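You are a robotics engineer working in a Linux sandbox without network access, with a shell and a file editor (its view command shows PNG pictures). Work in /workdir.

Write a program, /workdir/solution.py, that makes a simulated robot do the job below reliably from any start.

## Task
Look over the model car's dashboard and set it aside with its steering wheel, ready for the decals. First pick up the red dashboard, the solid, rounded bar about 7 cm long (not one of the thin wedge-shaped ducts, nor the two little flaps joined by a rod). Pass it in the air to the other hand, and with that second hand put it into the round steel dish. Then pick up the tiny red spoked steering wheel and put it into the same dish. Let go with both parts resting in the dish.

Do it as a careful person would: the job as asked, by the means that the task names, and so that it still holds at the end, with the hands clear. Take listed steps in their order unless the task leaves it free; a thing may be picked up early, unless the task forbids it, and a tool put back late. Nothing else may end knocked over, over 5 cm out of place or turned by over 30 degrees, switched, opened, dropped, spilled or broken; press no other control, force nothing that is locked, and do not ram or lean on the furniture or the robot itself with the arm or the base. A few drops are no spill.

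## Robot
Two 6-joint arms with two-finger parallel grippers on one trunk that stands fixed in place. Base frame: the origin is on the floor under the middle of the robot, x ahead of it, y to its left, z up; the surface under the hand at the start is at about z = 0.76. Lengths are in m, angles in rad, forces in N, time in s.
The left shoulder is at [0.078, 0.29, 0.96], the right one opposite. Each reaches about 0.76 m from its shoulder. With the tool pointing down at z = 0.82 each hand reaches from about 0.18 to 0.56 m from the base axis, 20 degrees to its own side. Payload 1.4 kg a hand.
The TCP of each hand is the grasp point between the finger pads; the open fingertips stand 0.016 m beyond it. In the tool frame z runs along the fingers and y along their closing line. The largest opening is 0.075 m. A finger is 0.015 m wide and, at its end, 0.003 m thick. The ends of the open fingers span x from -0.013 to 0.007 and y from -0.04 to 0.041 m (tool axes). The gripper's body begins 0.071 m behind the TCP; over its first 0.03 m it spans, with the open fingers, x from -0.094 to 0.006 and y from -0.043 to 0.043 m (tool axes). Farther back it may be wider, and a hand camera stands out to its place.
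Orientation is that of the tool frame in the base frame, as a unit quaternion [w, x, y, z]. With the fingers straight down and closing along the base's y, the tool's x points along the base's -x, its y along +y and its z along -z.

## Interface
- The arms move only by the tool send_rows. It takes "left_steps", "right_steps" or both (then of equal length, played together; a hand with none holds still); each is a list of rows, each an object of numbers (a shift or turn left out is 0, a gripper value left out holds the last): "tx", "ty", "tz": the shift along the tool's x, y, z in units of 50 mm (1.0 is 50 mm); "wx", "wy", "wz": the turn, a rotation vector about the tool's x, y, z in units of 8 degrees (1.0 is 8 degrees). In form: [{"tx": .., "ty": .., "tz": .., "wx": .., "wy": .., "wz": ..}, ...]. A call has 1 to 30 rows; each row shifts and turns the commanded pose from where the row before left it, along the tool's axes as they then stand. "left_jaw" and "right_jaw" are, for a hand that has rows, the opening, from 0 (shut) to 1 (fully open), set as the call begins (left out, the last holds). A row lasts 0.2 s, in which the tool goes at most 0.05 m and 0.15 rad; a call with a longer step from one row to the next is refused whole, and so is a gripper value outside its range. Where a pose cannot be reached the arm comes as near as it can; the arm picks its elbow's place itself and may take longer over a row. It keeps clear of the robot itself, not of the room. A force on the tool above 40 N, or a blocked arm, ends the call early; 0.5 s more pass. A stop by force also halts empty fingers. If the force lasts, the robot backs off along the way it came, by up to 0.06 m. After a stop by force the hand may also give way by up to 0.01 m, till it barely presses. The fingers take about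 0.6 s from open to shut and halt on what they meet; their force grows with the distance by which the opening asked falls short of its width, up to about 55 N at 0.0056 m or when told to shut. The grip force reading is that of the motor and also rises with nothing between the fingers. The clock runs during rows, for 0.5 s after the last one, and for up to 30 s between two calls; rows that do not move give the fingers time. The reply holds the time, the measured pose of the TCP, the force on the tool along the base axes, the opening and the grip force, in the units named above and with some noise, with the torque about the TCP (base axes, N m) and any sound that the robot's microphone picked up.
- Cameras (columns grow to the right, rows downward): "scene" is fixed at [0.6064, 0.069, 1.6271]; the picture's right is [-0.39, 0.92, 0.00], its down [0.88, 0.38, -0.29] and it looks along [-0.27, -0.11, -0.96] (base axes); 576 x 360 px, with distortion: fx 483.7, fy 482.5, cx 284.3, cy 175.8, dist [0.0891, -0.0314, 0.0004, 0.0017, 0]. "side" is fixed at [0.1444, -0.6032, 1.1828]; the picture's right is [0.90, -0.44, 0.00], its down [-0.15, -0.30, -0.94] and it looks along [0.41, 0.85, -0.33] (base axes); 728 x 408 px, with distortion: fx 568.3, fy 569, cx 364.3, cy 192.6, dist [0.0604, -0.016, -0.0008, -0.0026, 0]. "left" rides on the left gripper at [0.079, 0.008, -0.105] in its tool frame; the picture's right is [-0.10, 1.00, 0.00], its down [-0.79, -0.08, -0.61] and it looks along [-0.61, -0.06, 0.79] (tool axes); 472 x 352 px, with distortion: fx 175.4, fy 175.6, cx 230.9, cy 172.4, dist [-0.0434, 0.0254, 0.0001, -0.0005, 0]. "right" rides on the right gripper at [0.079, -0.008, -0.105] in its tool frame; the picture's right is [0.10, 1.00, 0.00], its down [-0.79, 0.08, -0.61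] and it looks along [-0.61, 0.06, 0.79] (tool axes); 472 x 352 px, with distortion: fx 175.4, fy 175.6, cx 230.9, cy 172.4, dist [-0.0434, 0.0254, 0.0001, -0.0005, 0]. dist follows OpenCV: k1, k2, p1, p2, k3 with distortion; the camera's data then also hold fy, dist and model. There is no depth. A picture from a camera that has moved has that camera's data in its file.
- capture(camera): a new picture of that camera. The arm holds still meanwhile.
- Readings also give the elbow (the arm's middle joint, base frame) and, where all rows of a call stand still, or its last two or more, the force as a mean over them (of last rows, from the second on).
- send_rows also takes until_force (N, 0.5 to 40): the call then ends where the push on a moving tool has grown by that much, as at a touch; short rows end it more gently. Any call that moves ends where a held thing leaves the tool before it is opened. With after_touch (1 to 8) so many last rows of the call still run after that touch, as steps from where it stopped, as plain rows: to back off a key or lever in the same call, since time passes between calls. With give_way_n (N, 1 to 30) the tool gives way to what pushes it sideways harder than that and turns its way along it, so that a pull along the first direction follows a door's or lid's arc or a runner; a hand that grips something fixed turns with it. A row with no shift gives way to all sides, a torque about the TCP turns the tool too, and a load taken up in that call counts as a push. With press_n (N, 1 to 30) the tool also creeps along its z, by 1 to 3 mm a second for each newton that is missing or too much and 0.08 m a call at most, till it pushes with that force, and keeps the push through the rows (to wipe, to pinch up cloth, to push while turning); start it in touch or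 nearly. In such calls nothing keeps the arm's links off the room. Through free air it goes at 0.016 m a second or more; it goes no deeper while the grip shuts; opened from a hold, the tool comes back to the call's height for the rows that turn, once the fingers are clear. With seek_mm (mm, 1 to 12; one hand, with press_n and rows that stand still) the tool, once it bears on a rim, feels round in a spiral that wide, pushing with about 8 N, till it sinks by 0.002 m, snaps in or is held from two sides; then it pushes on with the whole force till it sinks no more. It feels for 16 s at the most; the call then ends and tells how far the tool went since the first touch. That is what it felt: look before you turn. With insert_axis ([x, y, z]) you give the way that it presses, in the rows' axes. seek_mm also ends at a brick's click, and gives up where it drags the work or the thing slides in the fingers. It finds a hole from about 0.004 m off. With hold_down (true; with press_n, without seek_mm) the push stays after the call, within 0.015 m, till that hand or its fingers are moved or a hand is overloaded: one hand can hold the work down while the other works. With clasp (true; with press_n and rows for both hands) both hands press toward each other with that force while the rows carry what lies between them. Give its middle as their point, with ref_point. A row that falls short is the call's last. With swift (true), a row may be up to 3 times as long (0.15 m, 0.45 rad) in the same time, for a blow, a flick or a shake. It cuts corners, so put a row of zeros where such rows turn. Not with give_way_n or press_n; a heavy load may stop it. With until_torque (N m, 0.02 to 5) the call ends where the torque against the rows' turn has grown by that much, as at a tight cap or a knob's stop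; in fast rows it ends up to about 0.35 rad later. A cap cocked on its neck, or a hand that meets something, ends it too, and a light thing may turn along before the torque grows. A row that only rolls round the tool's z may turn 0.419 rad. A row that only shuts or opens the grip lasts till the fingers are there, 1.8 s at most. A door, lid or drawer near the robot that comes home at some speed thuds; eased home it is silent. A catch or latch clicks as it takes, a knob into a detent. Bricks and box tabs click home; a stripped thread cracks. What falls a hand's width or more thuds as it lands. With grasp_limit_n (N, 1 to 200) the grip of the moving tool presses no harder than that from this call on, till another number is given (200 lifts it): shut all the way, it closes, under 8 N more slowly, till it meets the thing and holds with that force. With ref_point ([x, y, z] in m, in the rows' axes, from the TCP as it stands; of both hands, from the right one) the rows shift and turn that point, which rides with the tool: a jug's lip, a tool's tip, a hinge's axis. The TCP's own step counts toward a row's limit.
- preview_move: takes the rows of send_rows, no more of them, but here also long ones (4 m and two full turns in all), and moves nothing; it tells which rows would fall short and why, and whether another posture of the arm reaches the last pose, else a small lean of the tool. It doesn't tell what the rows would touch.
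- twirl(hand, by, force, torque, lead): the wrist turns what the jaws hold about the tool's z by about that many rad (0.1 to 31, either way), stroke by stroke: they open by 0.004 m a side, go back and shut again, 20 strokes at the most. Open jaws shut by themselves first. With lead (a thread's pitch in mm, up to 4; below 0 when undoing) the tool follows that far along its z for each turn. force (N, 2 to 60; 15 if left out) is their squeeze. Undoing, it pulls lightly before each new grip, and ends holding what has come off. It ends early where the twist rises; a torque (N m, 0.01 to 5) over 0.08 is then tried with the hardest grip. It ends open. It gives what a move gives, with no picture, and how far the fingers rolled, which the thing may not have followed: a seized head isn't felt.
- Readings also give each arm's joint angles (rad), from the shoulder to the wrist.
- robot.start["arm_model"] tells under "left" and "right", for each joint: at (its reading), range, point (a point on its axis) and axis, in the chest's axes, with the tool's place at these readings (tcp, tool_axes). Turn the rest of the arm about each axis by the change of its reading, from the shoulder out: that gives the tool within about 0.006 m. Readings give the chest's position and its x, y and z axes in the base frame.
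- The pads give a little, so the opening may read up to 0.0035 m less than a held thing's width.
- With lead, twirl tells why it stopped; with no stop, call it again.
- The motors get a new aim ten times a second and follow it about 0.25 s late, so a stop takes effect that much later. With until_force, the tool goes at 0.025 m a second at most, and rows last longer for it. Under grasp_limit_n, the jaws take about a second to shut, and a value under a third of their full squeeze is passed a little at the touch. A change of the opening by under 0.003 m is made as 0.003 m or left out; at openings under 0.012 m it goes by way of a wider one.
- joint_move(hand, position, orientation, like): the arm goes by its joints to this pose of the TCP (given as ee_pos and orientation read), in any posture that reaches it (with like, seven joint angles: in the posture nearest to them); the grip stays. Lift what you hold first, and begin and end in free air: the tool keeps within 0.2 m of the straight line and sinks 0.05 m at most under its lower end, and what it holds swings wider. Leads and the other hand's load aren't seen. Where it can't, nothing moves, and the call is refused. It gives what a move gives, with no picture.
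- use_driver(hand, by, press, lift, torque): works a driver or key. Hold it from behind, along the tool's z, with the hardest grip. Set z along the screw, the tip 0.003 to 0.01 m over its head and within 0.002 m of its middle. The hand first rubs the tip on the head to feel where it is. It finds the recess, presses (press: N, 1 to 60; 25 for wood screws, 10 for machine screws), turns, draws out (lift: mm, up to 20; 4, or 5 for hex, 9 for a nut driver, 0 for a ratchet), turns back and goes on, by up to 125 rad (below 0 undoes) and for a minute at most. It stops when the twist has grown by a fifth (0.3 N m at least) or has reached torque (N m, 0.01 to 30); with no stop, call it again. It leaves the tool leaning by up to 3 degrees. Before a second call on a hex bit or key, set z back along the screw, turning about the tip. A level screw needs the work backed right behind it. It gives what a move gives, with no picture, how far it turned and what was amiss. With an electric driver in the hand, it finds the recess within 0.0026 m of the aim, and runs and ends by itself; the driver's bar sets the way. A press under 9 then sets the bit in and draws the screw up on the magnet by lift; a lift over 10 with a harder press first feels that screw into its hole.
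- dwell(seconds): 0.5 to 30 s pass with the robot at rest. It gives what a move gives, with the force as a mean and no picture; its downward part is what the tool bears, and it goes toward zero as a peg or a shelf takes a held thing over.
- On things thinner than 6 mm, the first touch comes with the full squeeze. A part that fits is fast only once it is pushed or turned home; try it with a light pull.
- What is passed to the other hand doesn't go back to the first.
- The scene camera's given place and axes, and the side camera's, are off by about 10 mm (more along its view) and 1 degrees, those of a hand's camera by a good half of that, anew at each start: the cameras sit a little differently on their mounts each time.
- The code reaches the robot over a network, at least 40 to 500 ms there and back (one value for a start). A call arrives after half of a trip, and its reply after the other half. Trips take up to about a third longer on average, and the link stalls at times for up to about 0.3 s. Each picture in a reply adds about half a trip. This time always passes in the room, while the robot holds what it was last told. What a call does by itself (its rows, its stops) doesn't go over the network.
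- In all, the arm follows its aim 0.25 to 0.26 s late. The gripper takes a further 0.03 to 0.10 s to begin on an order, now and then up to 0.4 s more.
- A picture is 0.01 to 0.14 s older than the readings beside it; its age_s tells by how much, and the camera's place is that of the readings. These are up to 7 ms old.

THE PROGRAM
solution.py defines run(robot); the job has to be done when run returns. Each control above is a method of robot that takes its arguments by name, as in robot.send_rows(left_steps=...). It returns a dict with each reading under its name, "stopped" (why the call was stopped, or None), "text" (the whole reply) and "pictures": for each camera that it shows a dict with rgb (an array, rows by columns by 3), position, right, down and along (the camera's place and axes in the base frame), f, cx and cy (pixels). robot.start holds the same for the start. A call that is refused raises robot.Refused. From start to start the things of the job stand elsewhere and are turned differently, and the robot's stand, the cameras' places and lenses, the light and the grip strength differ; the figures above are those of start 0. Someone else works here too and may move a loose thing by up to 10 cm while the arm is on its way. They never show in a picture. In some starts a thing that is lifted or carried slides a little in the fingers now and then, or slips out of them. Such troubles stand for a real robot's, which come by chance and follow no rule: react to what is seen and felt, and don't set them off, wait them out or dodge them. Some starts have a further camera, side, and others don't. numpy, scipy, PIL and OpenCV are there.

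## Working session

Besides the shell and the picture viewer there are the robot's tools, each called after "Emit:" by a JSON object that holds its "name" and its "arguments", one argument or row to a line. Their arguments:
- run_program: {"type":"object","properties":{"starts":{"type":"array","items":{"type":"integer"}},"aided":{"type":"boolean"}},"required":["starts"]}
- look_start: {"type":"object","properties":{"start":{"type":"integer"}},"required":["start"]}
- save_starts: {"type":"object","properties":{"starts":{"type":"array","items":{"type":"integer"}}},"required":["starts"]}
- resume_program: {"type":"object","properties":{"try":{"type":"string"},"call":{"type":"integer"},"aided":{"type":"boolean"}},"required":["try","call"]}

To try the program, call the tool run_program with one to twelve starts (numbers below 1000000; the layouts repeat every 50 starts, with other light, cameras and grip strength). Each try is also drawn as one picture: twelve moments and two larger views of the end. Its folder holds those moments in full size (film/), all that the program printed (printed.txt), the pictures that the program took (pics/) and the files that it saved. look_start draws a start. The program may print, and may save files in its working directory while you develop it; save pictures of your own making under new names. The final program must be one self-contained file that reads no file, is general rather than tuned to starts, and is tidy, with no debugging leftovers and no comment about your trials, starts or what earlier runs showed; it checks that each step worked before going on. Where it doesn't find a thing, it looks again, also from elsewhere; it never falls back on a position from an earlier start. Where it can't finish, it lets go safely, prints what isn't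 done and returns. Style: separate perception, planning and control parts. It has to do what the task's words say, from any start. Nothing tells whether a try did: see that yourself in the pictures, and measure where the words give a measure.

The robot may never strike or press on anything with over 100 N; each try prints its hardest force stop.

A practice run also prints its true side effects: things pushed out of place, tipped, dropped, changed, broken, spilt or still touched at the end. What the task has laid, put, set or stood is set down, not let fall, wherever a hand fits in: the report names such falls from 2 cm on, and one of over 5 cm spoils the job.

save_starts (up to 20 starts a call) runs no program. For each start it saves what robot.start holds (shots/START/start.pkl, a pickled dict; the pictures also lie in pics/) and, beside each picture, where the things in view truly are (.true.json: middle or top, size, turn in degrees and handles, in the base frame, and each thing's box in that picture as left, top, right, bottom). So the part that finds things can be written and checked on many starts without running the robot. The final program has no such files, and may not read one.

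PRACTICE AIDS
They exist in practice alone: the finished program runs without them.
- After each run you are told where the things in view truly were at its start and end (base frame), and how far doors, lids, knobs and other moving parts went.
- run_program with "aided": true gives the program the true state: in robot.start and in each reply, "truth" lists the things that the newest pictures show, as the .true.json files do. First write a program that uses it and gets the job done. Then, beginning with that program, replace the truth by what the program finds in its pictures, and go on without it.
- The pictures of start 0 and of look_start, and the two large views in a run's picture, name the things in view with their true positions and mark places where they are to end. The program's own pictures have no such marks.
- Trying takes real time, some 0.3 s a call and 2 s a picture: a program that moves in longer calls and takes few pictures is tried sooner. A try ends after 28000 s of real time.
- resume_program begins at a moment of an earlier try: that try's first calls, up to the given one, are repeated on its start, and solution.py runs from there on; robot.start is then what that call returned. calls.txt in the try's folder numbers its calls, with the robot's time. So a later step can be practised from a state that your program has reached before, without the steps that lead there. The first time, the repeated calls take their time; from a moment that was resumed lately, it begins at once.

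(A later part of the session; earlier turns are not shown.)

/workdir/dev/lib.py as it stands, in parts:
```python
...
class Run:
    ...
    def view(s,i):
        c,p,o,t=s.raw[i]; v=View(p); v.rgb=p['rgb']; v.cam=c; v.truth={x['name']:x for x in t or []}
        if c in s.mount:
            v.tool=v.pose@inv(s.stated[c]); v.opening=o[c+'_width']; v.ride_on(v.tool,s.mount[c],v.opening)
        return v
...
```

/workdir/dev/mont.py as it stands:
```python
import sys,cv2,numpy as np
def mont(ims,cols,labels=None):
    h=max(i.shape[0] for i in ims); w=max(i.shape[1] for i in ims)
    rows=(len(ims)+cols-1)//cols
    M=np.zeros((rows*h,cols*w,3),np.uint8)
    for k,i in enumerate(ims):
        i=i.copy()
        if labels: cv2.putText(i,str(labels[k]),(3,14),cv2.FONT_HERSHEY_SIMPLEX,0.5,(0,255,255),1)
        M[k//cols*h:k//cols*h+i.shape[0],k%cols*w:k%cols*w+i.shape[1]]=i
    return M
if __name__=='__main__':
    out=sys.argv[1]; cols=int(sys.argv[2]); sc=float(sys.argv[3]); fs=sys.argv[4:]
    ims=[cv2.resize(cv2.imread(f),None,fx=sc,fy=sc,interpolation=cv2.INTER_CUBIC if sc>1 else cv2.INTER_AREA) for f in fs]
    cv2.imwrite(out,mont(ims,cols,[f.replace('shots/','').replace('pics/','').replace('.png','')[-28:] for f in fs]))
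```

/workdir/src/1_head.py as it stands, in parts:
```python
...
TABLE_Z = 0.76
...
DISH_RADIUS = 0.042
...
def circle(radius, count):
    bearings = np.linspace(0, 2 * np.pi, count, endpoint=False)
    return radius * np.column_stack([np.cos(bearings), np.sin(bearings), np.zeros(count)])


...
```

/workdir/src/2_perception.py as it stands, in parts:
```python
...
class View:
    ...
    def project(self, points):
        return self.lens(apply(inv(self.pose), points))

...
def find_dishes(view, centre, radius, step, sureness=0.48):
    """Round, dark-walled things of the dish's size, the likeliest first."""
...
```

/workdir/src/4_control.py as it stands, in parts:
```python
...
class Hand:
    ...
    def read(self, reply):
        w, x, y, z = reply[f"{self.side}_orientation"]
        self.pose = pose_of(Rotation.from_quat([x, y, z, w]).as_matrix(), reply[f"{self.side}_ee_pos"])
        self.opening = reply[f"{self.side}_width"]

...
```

Emit:
{"name": "run_program", "arguments": {
  "starts": [1,4],
  "aided": true
}}

```text
start 1: the program ran to its end; ended at 500 s after 266 calls; force stops 0; side effects: steering wheel is still touched; picture: runs/007_start1/film.png
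truly, at the start (base frame, m): red dashboard middle [0.505, 0.044, 0.765], turned -57.0 degrees; steel parts dish middle [0.593, -0.028, 0.768], turned 94.0 degrees; red steering wheel middle [0.536, -0.117, 0.762], turned -136.0 degrees; red cabin tub middle [0.606, 0.102, 0.771], turned -70.0 degrees; tweezers leaf middle [0.551, -0.25, 0.763], turned to -0.0 degrees (shut 0.0, open 4.0); steel tweezers middle [0.556, -0.25, 0.764], turned -90.0 degrees
truly, at the end (base frame, m): red dashboard middle [0.595, -0.038, 0.772], turned -64.0 degrees; steel parts dish middle [0.592, -0.028, 0.768], turned 100.0 degrees; red steering wheel middle [0.404, -0.237, 0.799], turned -152.0 degrees; tweezers leaf middle [0.551, -0.25, 0.763], turned to -0.0 degrees (shut 0.0, open 4.0); steel tweezers middle [0.556, -0.25, 0.764], turned -90.0 degrees; kit box lid middle [0.695, -0.432, 0.78], turned 0.0 degrees; grey sanding stick middle [0.565, 0.45, 0.762], turned -86.0 degrees; black chassis pan middle [0.767, -0.105, 0.77], turned -90.0 degrees; red cabin tub middle [0.606, 0.102, 0.771], turned -70.0 degrees; instruction sheet middle [0.804, -0.237, 0.76], its own corners [[0.676, -0.146, 0.76], [0.675, -0.328, 0.76], [0.932, -0.329, 0.76], [0.933, -0.147, 0.76]], 100% lying open; small clear bag middle [0.73, 0.038, 0.763]; model engine middle [0.818, -0.107, 0.774], turned -90.0 degrees; red headlamp cover pair middle [0.758, 0.025, 0.761], turned -99.0 degrees
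truly, parts that move: tweezers leaf turns from 0 (shut) to 4 (open) degrees: -0 at the start, -0 to -0 on the way, -0 at the end
setback: the fingers shut on nothing
setback: the dish is no longer where it was seen
setback: the dish was not found
not done

start 4: the program ran to its end; ended at 300 s after 145 calls; force stops 0; side effects: none; picture: runs/007_start4/film.png
truly, at the start (base frame, m): red dashboard middle [0.424, 0.111, 0.765], turned -141.0 degrees; steel parts dish middle [0.521, -0.079, 0.768], turned -6.0 degrees; red steering wheel middle [0.344, -0.167, 0.762], turned -22.0 degrees; grey sanding stick middle [0.515, 0.45, 0.762], turned -86.0 degrees; tweezers leaf middle [0.501, -0.25, 0.763], turned to -0.0 degrees (shut 0.0, open 4.0); steel tweezers middle [0.506, -0.25, 0.764], turned -90.0 degrees; steel paint stirrer middle [0.582, 0.628, 0.761], turned 0.0 degrees
truly, at the end (base frame, m): red dashboard middle [0.525, -0.082, 0.771], turned 108.0 degrees; steel parts dish middle [0.521, -0.081, 0.768], turned -3.0 degrees; red steering wheel middle [0.507, -0.084, 0.766], turned -12.0 degrees; tweezers leaf middle [0.501, -0.25, 0.763], turned to -0.0 degrees (shut 0.0, open 4.0); steel tweezers middle [0.506, -0.25, 0.764], turned -90.0 degrees; open kit box middle [0.435, -0.715, 0.784], turned 180.0 degrees; red body shell middle [0.395, -0.761, 0.782], turned -92.0 degrees; clear window piece middle [0.488, -0.689, 0.767], turned -170.0 degrees; rear silver model wheel middle [0.463, -0.737, 0.767], turned -90.0 degrees; rear model tyre middle [0.463, -0.737, 0.767], turned -90.0 degrees; kit box lid middle [0.645, -0.432, 0.78], turned 0.0 degrees; front silver model wheel middle [0.505, -0.72, 0.765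], turned -90.0 degrees
truly, parts that move: tweezers leaf turns from 0 (shut) to 4 (open) degrees: -0 at the start, -0 to -0 on the way, -0 at the end
```

View /workdir/runs/007_start4/film.png

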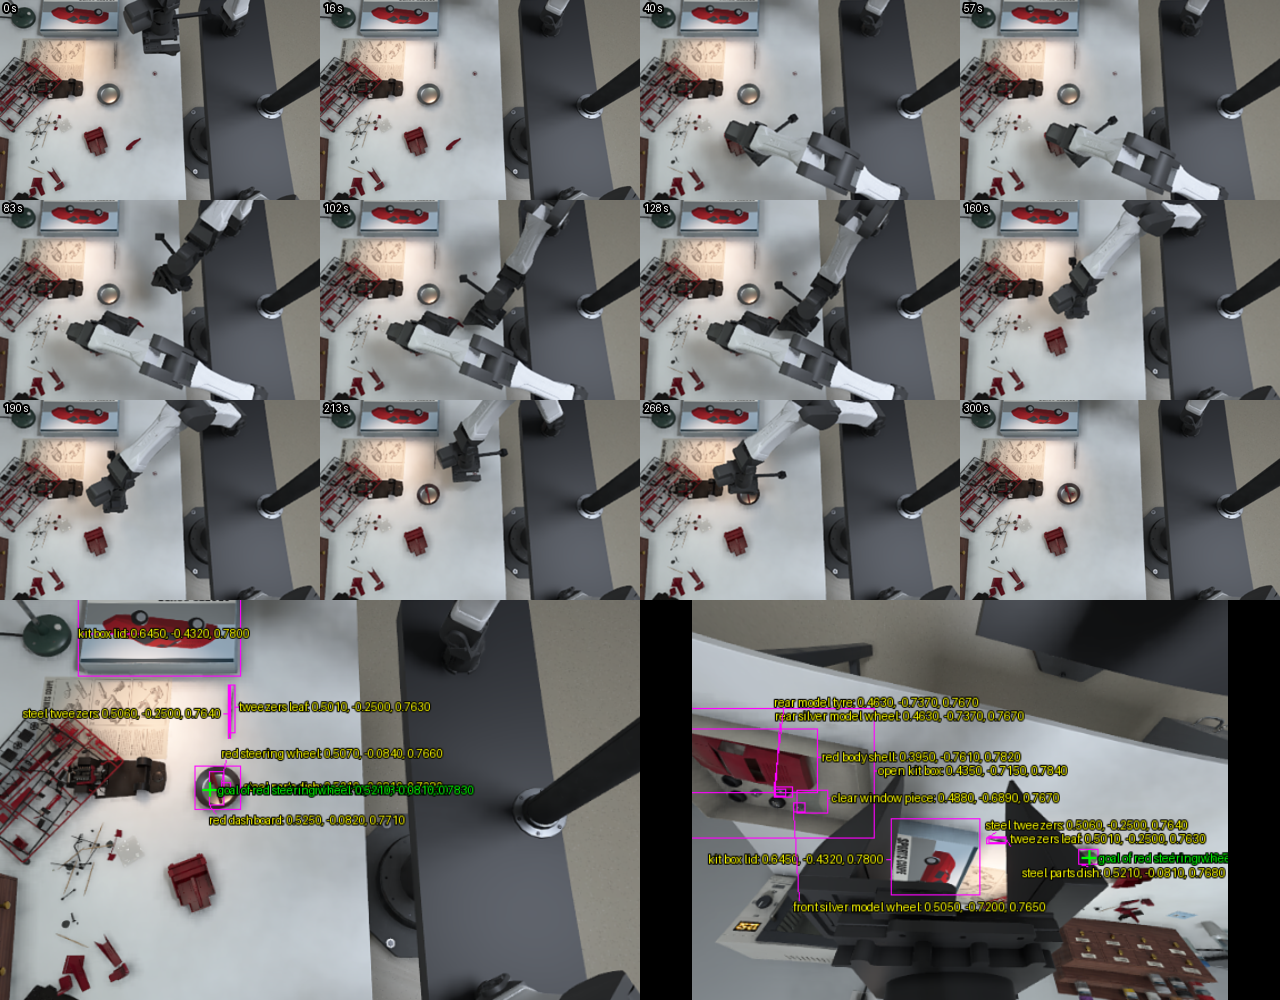

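```bash
cd /workdir && cat > dev/tr.sh <<'EOF'
#!/bin/sh
# tr.sh RUN FROMCALL NLINES
awk -v a=$2 '$1==a{f=1} f' runs/$1/trace.txt | head -${3:-80} | sed -e "s/capture {'camera': //; s/('dashboard', /D/; s/('arts dish', /S/; s/('ing wheel', /W/; s/  */ /g; s/\[ /[/g; s/0\.\([0-9][0-9]*\)\([],]\)/.\1\2/g; s/, / /g" | cut -c1-${4:-150}
EOF
chmod +x dev/tr.sh; grep -n "take_bar>grip" runs/007_start1/trace.txt | head -2; dev/tr.sh 007_start1 66 150
```

```text
115:89 166.0 hand_over>take_bar>grip>set_opening r 1 [[403.7  46.6 814.3] ypr[ -51.    2. -133.]] F [-1.4, -1.2, 1.0] w 9.0 g 19.6  
116:90 167.1 hand_over>take_bar>grip>holds r 2 [[403.7  46.6 814.3] ypr[ -51.    2. -133.]] F [-1.5, -1.3, 0.9] w 9.0 g 19.0  
66 125.4 hand_over>take_bar r 30 [[321.9 -116.9 881.7] ypr[-85. 8. -143.]] F [-.6 -2.3 .8] w 31.6 g 0.1 
67 129.9 hand_over>take_bar r 19 [[354.7 15.6 854.1] ypr[-50. -0. -125.]] F [-.9 -1.8 1.9] w 31.6 g 0.0 
68 132.0 hand_over>take_bar r 6 [[355.4 17.4 856. ] ypr[-50. 0. -125.]] F [-1.4 -2.2 -.9] w 31.6 g 0.1 
69 133.6 hand_over>take_bar>sight_handover>holds l 2 [[415.4 43.6 828.7] ypr[139. 11. -144.]] F [-8.9 2.9 .7] w 13.0 g 16.4 
70 'left'} [D[.412 .043 .825] -48.0 36) S[.593 -.028 .768] 94.0 0) W[.536 -.117 .762] -136.0 0)]
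71 'right'} [D[.412 .043 .825] -48.0 36) S[.593 -.028 .768] 94.0 0) W[.536 -.117 .762] -136.0 0)]
 locate_other_hand [[341.6 20.8 859.8] ypr[-51. -3. -119.]]
 measure_held_bar ([[4.1 -4.1 11.4] ypr[2. 15. 1.]] 0.0201)
72 138.0 hand_over>take_bar r 12 [[382.8 30.3 831.3] ypr[-51. 2. -132.]] F [-1.8 -3.0 .9] w 31.6 g 0.1 
73 139.1 hand_over>take_bar>sight_handover>holds l 2 [[416. 43.4 829.7] ypr[139. 11. -144.]] F [-9.5 1.9 .9] w 13.0 g 15.9 
74 'left'} [D[.413 .043 .826] -48.0 36) S[.593 -.028 .768] 94.0 0) W[.536 -.117 .762] -136.0 0)]
75 'right'} [D[.413 .043 .826] -48.0 36) S[.593 -.028 .768] 94.0 0) W[.536 -.117 .762] -136.0 0)]
 locate_other_hand [[370.5 33.9 836.3] ypr[-50. -1. -125.]]
 measure_held_bar ([[4.3 -3.9 11.8] ypr[4. 15. 1.]] 0.0209)
76 142.2 hand_over>take_bar>creep r 6 [[386.3 31.6 831.1] ypr[-51. 2. -132.]] F [-2.2 -2.6 .3] w 31.6 g 0.1 
77 144.1 hand_over>take_bar>creep r 6 [[387.9 33.3 828.5] ypr[-51. 2. -132.]] F [-2.2 -2.4 1.3] w 31.6 g 0.1 
78 146.0 hand_over>take_bar>creep r 6 [[388.8 34.5 826. ] ypr[-51. 2. -132.]] F [-1.9 -1.8 2.3] w 31.6 g 0.0 
79 148.4 hand_over>take_bar>creep r 6 [[391.4 36.3 823.8] ypr[-51. 2. -132.]] F [-2.9 -2.0 1.7] w 31.6 g 0.1 
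80 150.5 hand_over>take_bar>creep r 6 [[394.3 38.1 823.5] ypr[-51. 2. -132.]] F [-2.5 -3.2 1.7] w 31.6 g 0.2 
81 152.5 hand_over>take_bar>creep r 6 [[394.8 39. 819.7] ypr[-51. 2. -133.]] F [-2.1 -1.9 1.7] w 31.6 g 0.0 
82 154.4 hand_over>take_bar>creep r 6 [[397.2 41.1 817.6] ypr[-51. 2. -133.]] F [-3.2 -1.8 2.2] w 31.6 g 0.0 
83 156.8 hand_over>take_bar>creep r 6 [[399.3 41.4 815.7] ypr[-51. 2. -133.]] F [-2.5 -2.0 2.1] w 31.6 g 0.1 
84 158.7 hand_over>take_bar>creep r 6 [[400.9 42.3 813.3] ypr[-51. 2. -133.]] F [-2.1 -2.4 1.7] w 31.6 g 0.1 
85 160.8 hand_over>take_bar>creep r 6 [[403. 45.3 813.8] ypr[-51. 2. -133.]] F [-2.4 -2.7 1.0] w 31.6 g 0.2 
86 161.9 hand_over>take_bar>sight_handover>holds l 2 [[416.2 43.3 827.3] ypr[139. 12. -144.]] F [-.9 .0 -.6] w 13.0 g 16.0 
87 'left'} [D[.413 .043 .823] -48.0 37) S[.593 -.028 .768] 94.0 0) W[.536 -.117 .762] -136.0 0)]
88 'right'} [D[.413 .043 .823] -48.0 37) S[.593 -.028 .768] 94.0 0) W[.536 -.117 .762] -136.0 0)]
 locate_other_hand [[392.8 48.7 819.6] ypr[-52. -6. -130.]]
89 166.0 hand_over>take_bar>grip>set_opening r 1 [[403.7 46.6 814.3] ypr[-51. 2. -133.]] F [-1.4 -1.2 1.0] w 9.0 g 19.6 
90 167.1 hand_over>take_bar>grip>holds r 2 [[403.7 46.6 814.3] ypr[-51. 2. -133.]] F [-1.5 -1.3 .9] w 9.0 g 19.0 
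91 168.2 hand_over>release>set_opening l 1 [[416.3 43.3 827.2] ypr[139. 12. -144.]] F [-1.9 .3 -.9] w 29.0 g 0.1 
92 171.2 hand_over>release l 11 [[427.7 70.7 863. ] ypr[139. 11. -144.]] F [-1.6 -.4 -1.2] w 29.0 g 0.0 
93 172.3 hand_over>holds r 2 [[403.8 46.6 814.2] ypr[-51. 2. -133.]] F [-.9 -1.4 1.4] w 9.0 g 19.1 
94 179.0 park>travel l 30 [[255.8 405.1 947.2] ypr[178. 0. -179.]] F [2.2 -.1 -.8] w 29.0 g 0.1 
95 181.1 park>travel l 7 [[249.2 419.2 949.4] ypr[180. -0. 180.]] F [.6 -1.2 -2.2] w 29.0 g 0.1 
96 182.2 holds r 2 [[403.8 46.6 814. ] ypr[-51. 2. -133.]] F [-.1 -.5 1.0] w 9.0 g 19.4 
 plan_release ([[584.3 -14.7 78.2] ypr[-54. 8. -140.]] 7.0197)
97 187.8 lay_in_dish>travel r 24 [[585.2 -14.8 815.7] ypr[-54. 7. -139.]] F [-4.5 -2.2 1.4] w 9.0 g 19.1 
98 188.9 lay_in_dish>holds r 2 [[585.3 -14.9 815.7] ypr[-54. 7. -139.]] F [-4.6 -3.1 .9] w 9.0 g 18.9 
99 'right'} [D[.596 -.02 .822] -5.0 43) S[.593 -.028 .768] 94.0 0) W[.536 -.117 .762] -136.0 0)]
 find_dishes (Dish([0.5909 -0.0393 0.769 ]))
100 191.5 lay_in_dish>travel r 8 [[578.8 -26.4 791.3] ypr[-54. 8. -140.]] F [-.4 1.2 2.0] w 9.0 g 19.3 
101 192.6 lay_in_dish>holds r 2 [[578.7 -26.5 791.2] ypr[-54. 8. -140.]] F [.0 .2 1.1] w 9.0 g 19.2 
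102 'right'} [D[.59 -.032 .797] -5.0 44) S[.593 -.028 .768] 94.0 0) W[.536 -.117 .762] -136.0 0)]
 find_dishes (Dish([0.5874 -0.0481 .7714]))
103 195.1 lay_in_dish>rise r 7 [[575.6 -28.8 795.6] ypr[-54. 8. -141.]] F [-.4 -.4 .4] w 9.0 g 19.4 
104 197.0 lay_in_dish>rise r 6 [[577.3 -27.4 804.4] ypr[-53. 8. -140.]] F [1.5 .8 .3] w 9.0 g 19.1 
105 199.1 lay_in_dish>travel r 7 [[575. -34.1 796.6] ypr[-54. 8. -140.]] F [4.3 1.6 .1] w 9.0 g 19.3 
106 200.2 lay_in_dish>holds r 2 [[575.1 -34.1 796.6] ypr[-54. 8. -140.]] F [3.4 2.4 .2] w 9.0 g 19.3 
107 'right'} [D[.586 -.039 .802] -5.0 44) S[.593 -.028 .768] 94.0 0) W[.536 -.117 .762] -136.0 0)]
 find_dishes (Dish([0.5877 -0.0499 .7712]))
108 202.2 lay_in_dish>creep r 5 [[576.4 -35. 796.6] ypr[-54. 8. -139.]] F [-.6 .7 -.1] w 9.0 g 19.2 
109 204.0 lay_in_dish>creep r 5 [[577.5 -34.6 797.7] ypr[-54. 8. -139.]] F [-.1 1.2 1.1] w 9.0 g 19.1 
110 205.7 lay_in_dish>creep r 5 [[578.6 -33.8 797.9] ypr[-54. 7. -138.]] F [.0 .9 2.6] w 9.0 g 19.1 
111 207.4 lay_in_dish>creep r 5 [[578.6 -34. 794.8] ypr[-54. 7. -138.]] F [-.1 .9 3.0] w 9.0 g 19.4 
112 209.3 lay_in_dish>creep r 6 [[575.7 -36. 789.7] ypr[-54. 8. -139.]] F [.3 2.1 1.2] w 9.0 g 19.1 
113 211.0 lay_in_dish>creep r 5 [[575.6 -36.3 787.8] ypr[-54. 7. -139.]] F [-.3 .3 1.7] w 9.0 g 19.5 
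114 212.7 lay_in_dish>creep r 5 [[575.6 -36.5 785.2] ypr[-54. 7. -139.]] F [-.5 .1 2.5] w 9.0 g 19.1 
115 214.5 lay_in_dish>creep r 5 [[574.8 -36.8 781.5] ypr[-54. 7. -139.]] F [.1 .0 2.5] w 9.0 g 19.0 
116 216.2 lay_in_dish>creep r 5 [[574.8 -36.4 778.9] ypr[-54. 8. -139.]] F [-.5 -.2 2.2] w 9.0 g 18.9 
117 217.9 lay_in_dish>creep r 5 [[576.5 -36.1 778.1] ypr[-53. 7. -138.]] F [-3.7 -1.2 1.4] w 9.0 g 18.7 
118 219.6 lay_in_dish>creep r 5 [[576.6 -36.2 778. ] ypr[-53. 7. -138.]] F [-5.1 -1.7 3.7] w 9.0 g 19.2 
119 221.3 lay_in_dish>creep r 5 [[577. -36. 777.9] ypr[-53. 7. -138.]] F [-4.1 -.8 2.9] w 9.0 g 19.2 
120 223.1 lay_in_dish>creep r 5 [[577.6 -35.8 777.4] ypr[-53. 7. -138.]] F [-3.6 -1.0 3.2] w 9.0 g 18.9 
121 224.8 lay_in_dish>creep r 5 [[577.7 -35.8 777.4] ypr[-53. 7. -138.]] F [-3.6 -1.7 2.7] w 9.0 g 19.1 
122 226.5 lay_in_dish>creep r 5 [[578.8 -35.8 776.6] ypr[-53. 7. -138.]] F [-3.5 -1.3 2.4] w 9.0 g 19.0 
123 227.6 lay_in_dish>holds r 2 [[578.9 -35.8 776.5] ypr[-53. 7. -138.]] F [-4.4 -1.6 2.6] w 9.0 g 19.1 
124 'right'} [D[.59 -.041 .784] -5.0 42) S[.592 -.029 .77] 10.0 4) W[.536 -.117 .762] -136.0 0)]
 find_dishes (Dish([0.5838 -0.0565 .7769]))
125 230.2 lay_in_dish>rise r 8 [[575.2 -37.3 798.8] ypr[-53. 7. -139.]] F [1.4 .7 .3] w 9.0 g 19.0 
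126 232.2 lay_in_dish>rise r 6 [[577. -36.3 805. ] ypr[-53. 7. -138.]] F [.0 .4 .4] w 9.0 g 19.5 
127 234.1 lay_in_dish>travel r 6 [[572. -40.7 801.2] ypr[-53. 8. -139.]] F [3.3 3.3 .8] w 9.0 g 19.6 
128 235.2 lay_in_dish>holds r 2 [[572. -40.8 801.2] ypr[-53. 8. -139.]] F [3.4 2.7 -.1] w 9.0 g 19.4 
129 'right'} [D[.583 -.046 .807] -5.0 43) S[.592 -.028 .768] 102.0 0) W[.536 -.117 .762] -136.0 0)]
 find_dishes (Dish([0.5872 -0.0485 .7689]))
130 237.4 lay_in_dish>rise r 6 [[572.1 -41.2 804.1] ypr[-53. 8. -139.]] F [1.6 1.6 -.2] w 9.0 g 19.1 
131 239.5 lay_in_dish>travel r 7 [[573.8 -36.8 792.3] ypr[-54. 8. -140.]] F [-.5 -1.2 .7] w 9.0 g 19.0 
132 240.6 lay_in_dish>holds r 2 [[574. -37.2 792.2] ypr[-54. 8. -140.]] F [-3.4 -2.8 1.0] w 9.0 g 19.6 
133 'right'} [D[.586 -.045 .798] -51.0 44) S[.592 -.028 .768] 102.0 0) W[.536 -.117 .762] -136.0 0)]
 find_dishes (Dish([0.584 -0.0507 .7732]))
134 242.6 lay_in_dish>creep r 5 [[573.5 -37.2 79.5] ypr[-54. 8. -140.]] F [-3.7 -2.2 1.6] w 9.0 g 19.2 
135 244.5 lay_in_dish>creep r 6 [[574.5 -36.4 79.2] ypr[-54. 8. -139.]] F [1.0 .2 2.0] w 9.0 g 19.3 
136 246.3 lay_in_dish>creep r 5 [[574.2 -36.5 786.6] ypr[-54. 8. -140.]] F [.0 .2 2.5] w 9.0 g 19.8 
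137 248.2 lay_in_dish>creep r 6 [[573.1 -36.8 785. ] ypr[-54. 8. -139.]] F [.6 -.2 1.1] w 9.0 g 19.6 
138 249.9 lay_in_dish>creep r 5 [[571.8 -37.3 781.8] ypr[-54. 8. -140.]] F [-.1 .5 2.4] w 9.0 g 19.3 
139 251.6 lay_in_dish>creep r 5 [[571.1 -37.7 778.3] ypr[-54. 8. -140.]] F [-.7 -1.4 2.2] w 9.0 g 18.8 
140 252.7 lay_in_dish>holds r 2 [[571.1 -37.7 778.3] ypr[-54. 8. -140.]] F [.1 -2.1 2.3] w 9.0 g 19.5 
141 'right'} [D[.584 -.046 .785] -51.0 43) S[.592 -.029 .768] 102.0 0) W[.536 -.117 .762] -136.0 0)]
 find_dishes (Dish([0.5814 -0.0564 .7755]))
142 254.1 lay_in_dish>release>set_opening r 1 [[571.2 -37.8 778.2] ypr[-54. 8. -140.]] F [-1.5 -1.7 2.0] w 18.1 g 0.1 
143 257.0 lay_in_dish>release r 11 [[549.6 -60.1 814.9] ypr[-54. 7. -139.]] F [3.0 2.7 -2.0] w 18.1 g 0.0 
144 258.3 inspect_dish>set_opening r 1 [[548. -61.4 813.2] ypr[-54. 7. -140.]] F [2.6 1.2 -1.9] w 75.0 g 0.1 
145 'right'} [D[.592 -.04 .772] -62.0 159) S[.589 -.03 .768] 102.0 0) W[.536 -.117 .762] -136.0 0)]
 find_dishes (Dish([0.579 -0.0555 .7731]) Dish([0.6034 0.0376 0.777 ]))
 red_in_dish arr(3256 2)
146 261.0 park>travel>rise r 8 [[545.7 -62.4 835.4] ypr[-54. 7. -140.]] F [.8 .6 -2.4] w 75.0 g 0.1 
147 267.7 overviews>park>travel r 30 [[286.8 -376.6 935.3] ypr[-165. 5. -178.]] F [-.4 .8 -1.3] w 75.0 g 0.0 
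148 270.6 overviews>park>travel r 11 [[250.8 -419.2 949.6] ypr[180. 0. -180.]] F [-2.3 1.8 -1.4] w 75.0 g 0.0 
149 'scene'} [D[.592 -.04 .772] -62.0 159) S[.589 -.03 .768] 102.0 0) W[.536 -.117 .762] -136.0 0)]
 find_wheels (Part([543. -119.] -3 L16 mis217.8 True))
 plan_wheel_grasp Grasp([[540.5 -121.1 777.1] ypr[-140. 20. 180.]] .0380 Load([[1.2 0. 13. ] ypr[0. 20. 0.]] (.0160 .0160 0.0030)) 2.0000 [0.543 -0.11
150 278.2 pick_up>travel r 30 [[534. -128.3 84.5] ypr[-141. 19. -180.]] F [-6.0 -2.2 .1] w 75.0 g 0.0 
151 280.1 pick_up>travel r 6 [[542.1 -121.4 837.6] ypr[-140. 20. -180.]] F [-5.8 -1.8 .3] w 75.0 g 0.1 
152 281.0 pick_up>set_opening r 1 [[542.1 -121.4 837.6] ypr[-140. 20. -180.]] F [-6.9 -1.9 .0] w 75.0 g 0.0 
153 'right'} [D[.592 -.04 .772] -62.0 159) S[.589 -.03 .768] 102.0 0) W[.536 -.117 .762] -136.0 0)]
 find_wheels (Part([526.5 -120. ] -3 L16 mis326.4 True))
 clutter_around arr(1523 2)
 plan_wheel_grasp Grasp([[524.5 -121.7 777. ] ypr[-140. 15. 180.]] .0380 Load([[0.8 0. 13. ] ypr[0. 15. 0.]] (.0160 .0160 0.0030)) .8989 [0.5265 -0.12
154 284.0 pick_up>travel r 8 [[525.9 -121.4 836.8] ypr[-140. 15. 180.]] F [-3.8 -1.4 .2] w 75.0 g 0.1 
155 284.9 pick_up>set_opening r 1 [[525.9 -121.3 836.8] ypr[-140. 15. 180.]] F [-3.5 -.7 .8] w 75.0 g 0.0 
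156 'right'} [D[.592 -.04 .772] -62.0 159) S[.589 -.03 .768] 102.0 0) W[.536 -.117 .762] -136.0 0)]
 find_wheels (Part([526. -121.5] -2 L16 mis326.4 True))
 clutter_around arr(1338 2)
 plan_wheel_grasp Grasp([[524. -123.2 777. ] ypr[-140. 15. 180.]] .0380 Load([[0.8 0. 13. ] ypr[0. 15. 0.]] (.0160 .0160 0.0030)) .5986 [0.526 -0.1215
157 287.9 pick_up>travel r 9 [[523.5 -122.6 798.2] ypr[-140. 15. -180.]] F [-1.8 -1.2 1.3] w 75.0 g 0.0 
158 291.0 pick_up>set_opening r 1 [[523.6 -123. 794.8] ypr[-140. 15. -180.]] F [.2 -.4 -.1] w 37.9 g 0.1 
159 'right'} [D[.592 -.04 .772] -62.0 159) S[.589 -.03 .768] 102.0 0) W[.536 -.117 .762] -136.0 0)]
 find_wheels (Part([528.5 -123. ] 177 L16 mis326.4 True))
160 293.4 pick_up>creep r 6 [[524.2 -123.9 791.6] ypr[-140. 14. -180.]] F [-6.4 -2.7 .6] w 37.9 g 0.1 
161 295.2 pick_up>creep r 5 [[525.4 -123.8 789.6] ypr[-140. 14. -180.]] F [-4.6 -1.6 .9] w 37.9 g 0.0 
162 296.9 pick_up>creep r 5 [[525.9 -124.1 786.7] ypr[-140. 14. -180.]] F [-4.7 -1.4 .2] w 37.9 g 0.0 
163 298.6 pick_up>creep r 5 [[528.2 -123.5 785.6] ypr[-140. 15. -180.]] F [-1.3 -.2 1.4] w 37.9 g 0.0 
164 300.6 pick_up>creep r 6 [[527.5 -123.9 782.7] ypr[-140. 15. -180.]] F [-1.2 .2 2.2] w 37.9 g 0.2 
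165 302.5 pick_up>creep r 6 [[527.1 -124.1 78.9] ypr[-140. 15. -180.]] F [-.3 -.1 1.3] w 37.9 g 0.1 
166 304.2 pick_up>creep r 5 [[527. -124.4 778.6] ypr[-140. 15. -180.]] F [-1.0 .6 2.2] w 37.9 g 0.0 
167 305.9 pick_up>creep r 5 [[526.5 -124.9 776. ] ypr[-140. 15. -180.]] F [-1.0 .7 1.8] w 37.9 g 0.0 
168 307.6 pick_up>creep r 5 [[526.6 -124.7 775.1] ypr[-140. 15. -180.]] F [-1.1 -.7 2.7] w 37.9 g 0.3 
169 309.4 pick_up>creep r 5 [[526.5 -124.5 775. ] ypr[-140. 15. -180.]] F [-.4 -.2 4.2] w 37.9 g 0.2 
170 311.0 pick_up>creep r 5 [[526.5 -124.7 775. ] ypr[-140. 15. -180.]] F [1.6 1.2 5.5] w 37.9 g 0.1 
171 312.9 pick_up>creep r 6 [[526.7 -124.9 775.3] ypr[-140. 15. -180.]] F [-.5 .1 1.4] w 37.9 g 0.1 
172 'right'} [D[.592 -.04 .772] -62.0 159) S[.589 -.03 .768] 102.0 0) W[.536 -.117 .762] -136.0 0)]
 find_wheels (Part([531.5 -124. ] 178 L16 mis326.4 True))
173 316.5 pick_up>grip>set_opening r 1 [[526.2 -124.7 774.8] ypr[-140. 15. -180.]] F [2.1 1.0 .6] w 0.0 g 30.9 
174 317.6 pick_up>grip>holds r 2 [[526.1 -124.7 774.7] ypr[-140. 15. -180.]] F [1.8 1.3 .6] w 0.0 g 31.2 
175 320.1 park>travel>rise r 9 [[524.9 -125.3 811.3] ypr[-140. 14. 180.]] F [-.2 -.4 -2.6] w 0.0 g 31.3 
176 322.1 park>travel>rise r 6 [[526.1 -125.1 815.9] ypr[-140. 14. 180.]] F [.7 -.1 -1.8] w 0.0 g 30.9 
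177 328.8 overviews>park>travel r 30 [[256.5 -411.4 944.7] ypr[-179. 1. -180.]] F [.5 1.5 -1.8] w 0.0 g 31.3 
178 330.8 overviews>park>travel r 6 [[249.4 -419.2 948.5] ypr[180. 0. -180.]] F [-.3 -.4 -1.6] w 0.0 g 31.5 
179 'scene'} [D[.592 -.04 .772] -62.0 159) S[.589 -.03 .768] 102.0 0) W[.541 -.109 .762] -153.0 0)]
 find_wheels (Part([547. -111.] -3 L16 mis217.8 True) Part([598. 8.] -3 L16 mis217.8 True))
 plan_wheel_grasp Grasp([[543.8 -110.4 777.1] ypr[170. 20. 180.]] .0380 Load([[1.2 0. 13. ] ypr[0. 20. 0.]] (.0160 .0160 0.0030)) 2.0000 [0.547 -0.111
180 338.3 pick_up>travel r 30 [[513.8 -140.5 848.9] ypr[171. 18. -178.]] F [-1.6 -1.3 1.0] w 0.0 g 31.1 
181 341.0 pick_up>travel r 10 [[543.6 -111.3 837.9] ypr[170. 20. 180.]] F [-5.8 -2.6 -1.1] w 0.0 g 31.4 
182 342.5 pick_up>set_opening r 1 [[544.2 -109.3 837.5] ypr[170. 20. -180.]] F [-6.8 -2.8 -.9] w 75.0 g 0.2 
183 'right'} [D[.592 -.04 .772] -62.0 159) S[.589 -.03 .768] 102.0 0) W[.541 -.109 .762] -153.0 0)]
 find_wheels (Part([535. -110.] -3 L16 mis326.4 True))
 clutter_around arr(1895 2)
 plan_wheel_grasp Grasp([[531.8 -109.4 777.1] ypr[170. 20. 180.]] .0380 Load([[1.2 0. 13. ] ypr[0. 20. 0.]] (.0160 .0160 0.0030)) 1.0109 [0.535 -0.11 
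184 346.0 pick_up>travel r 11 [[531.3 -109.1 797. ] ypr[170. 20. -180.]] F [1.5 .2 .6] w 75.0 g 0.0 
185 349.1 pick_up>set_opening r 1 [[530.9 -109.5 794.5] ypr[170. 20. -180.]] F [.0 -1.4 .4] w 39.2 g 0.0 
```

```bash
cd /workdir && sed -i 's|s/0\\\.\\(\[0-9\]\[0-9\]\*\\)\\(\[\],\]\\)|s/\\b0\\.\\([0-9][0-9]*\\)\\([],]\\)|' dev/tr.sh && cat dev/tr.sh && cat > dev/g2.py <<'EOF'
exec(open('dev/lib.py').read())
R=Run('runs/'+sys.argv[1]); ims=[];lab=[]
for i in map(int,sys.argv[2:]):
    v=R.view(i); t=v.truth['steel parts dish']['centre']
    ds=find_dishes(v,np.array([*t[:2],TABLE_Z]),0.1,0.001,0.0)
    K=3; im=cv2.resize((255*(v.rgb[...,::-1]/255.)**0.8).astype(np.uint8),None,fx=K,fy=K,interpolation=cv2.INTER_CUBIC)
    for d in ds[:1]:
        for p in v.project(d.rim+circle(DISH_RADIUS,60)): cv2.circle(im,tuple(((p+.5)*K).astype(int)),1,(0,255,0),-1)
    ims.append(im[70*K:250*K,130*K:335*K]); lab.append(f'{i} {[ (d.rim*1000).round() for d in ds[:1]]}')
cv2.imwrite('dev/m.png',mont(ims,2,lab))
EOF
grep -n "find_dishes ()" -B1 runs/007_start1/trace.txt | cut -c1-60 | head -8; python dev/g2.py 007_start1 99 102 141 145
```

```text
#!/bin/sh
# tr.sh RUN FROMCALL NLINES
awk -v a=$2 '$1==a{f=1} f' runs/$1/trace.txt | head -${3:-80} | sed -e "s/capture {'camera': //; s/('dashboard', /D/; s/('arts dish', /S/; s/('ing wheel', /W/; s/  */ /g; s/\[ /[/g; s/\b0\.\([0-9][0-9]*\)\([],]\)/.\1\2/g; s/, / /g" | cut -c1-${4:-150}
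307-    find_dishes (Dish([0.5748 0.0476 0.7783]))
308:    find_dishes ()
309-249 capture {'camera': 'scene'} [('dashboard', [0.594, -
310:    find_dishes ()
--
313-252 capture {'camera': 'left'} [('dashboard', [0.594, -0
314:    find_dishes ()
--
```

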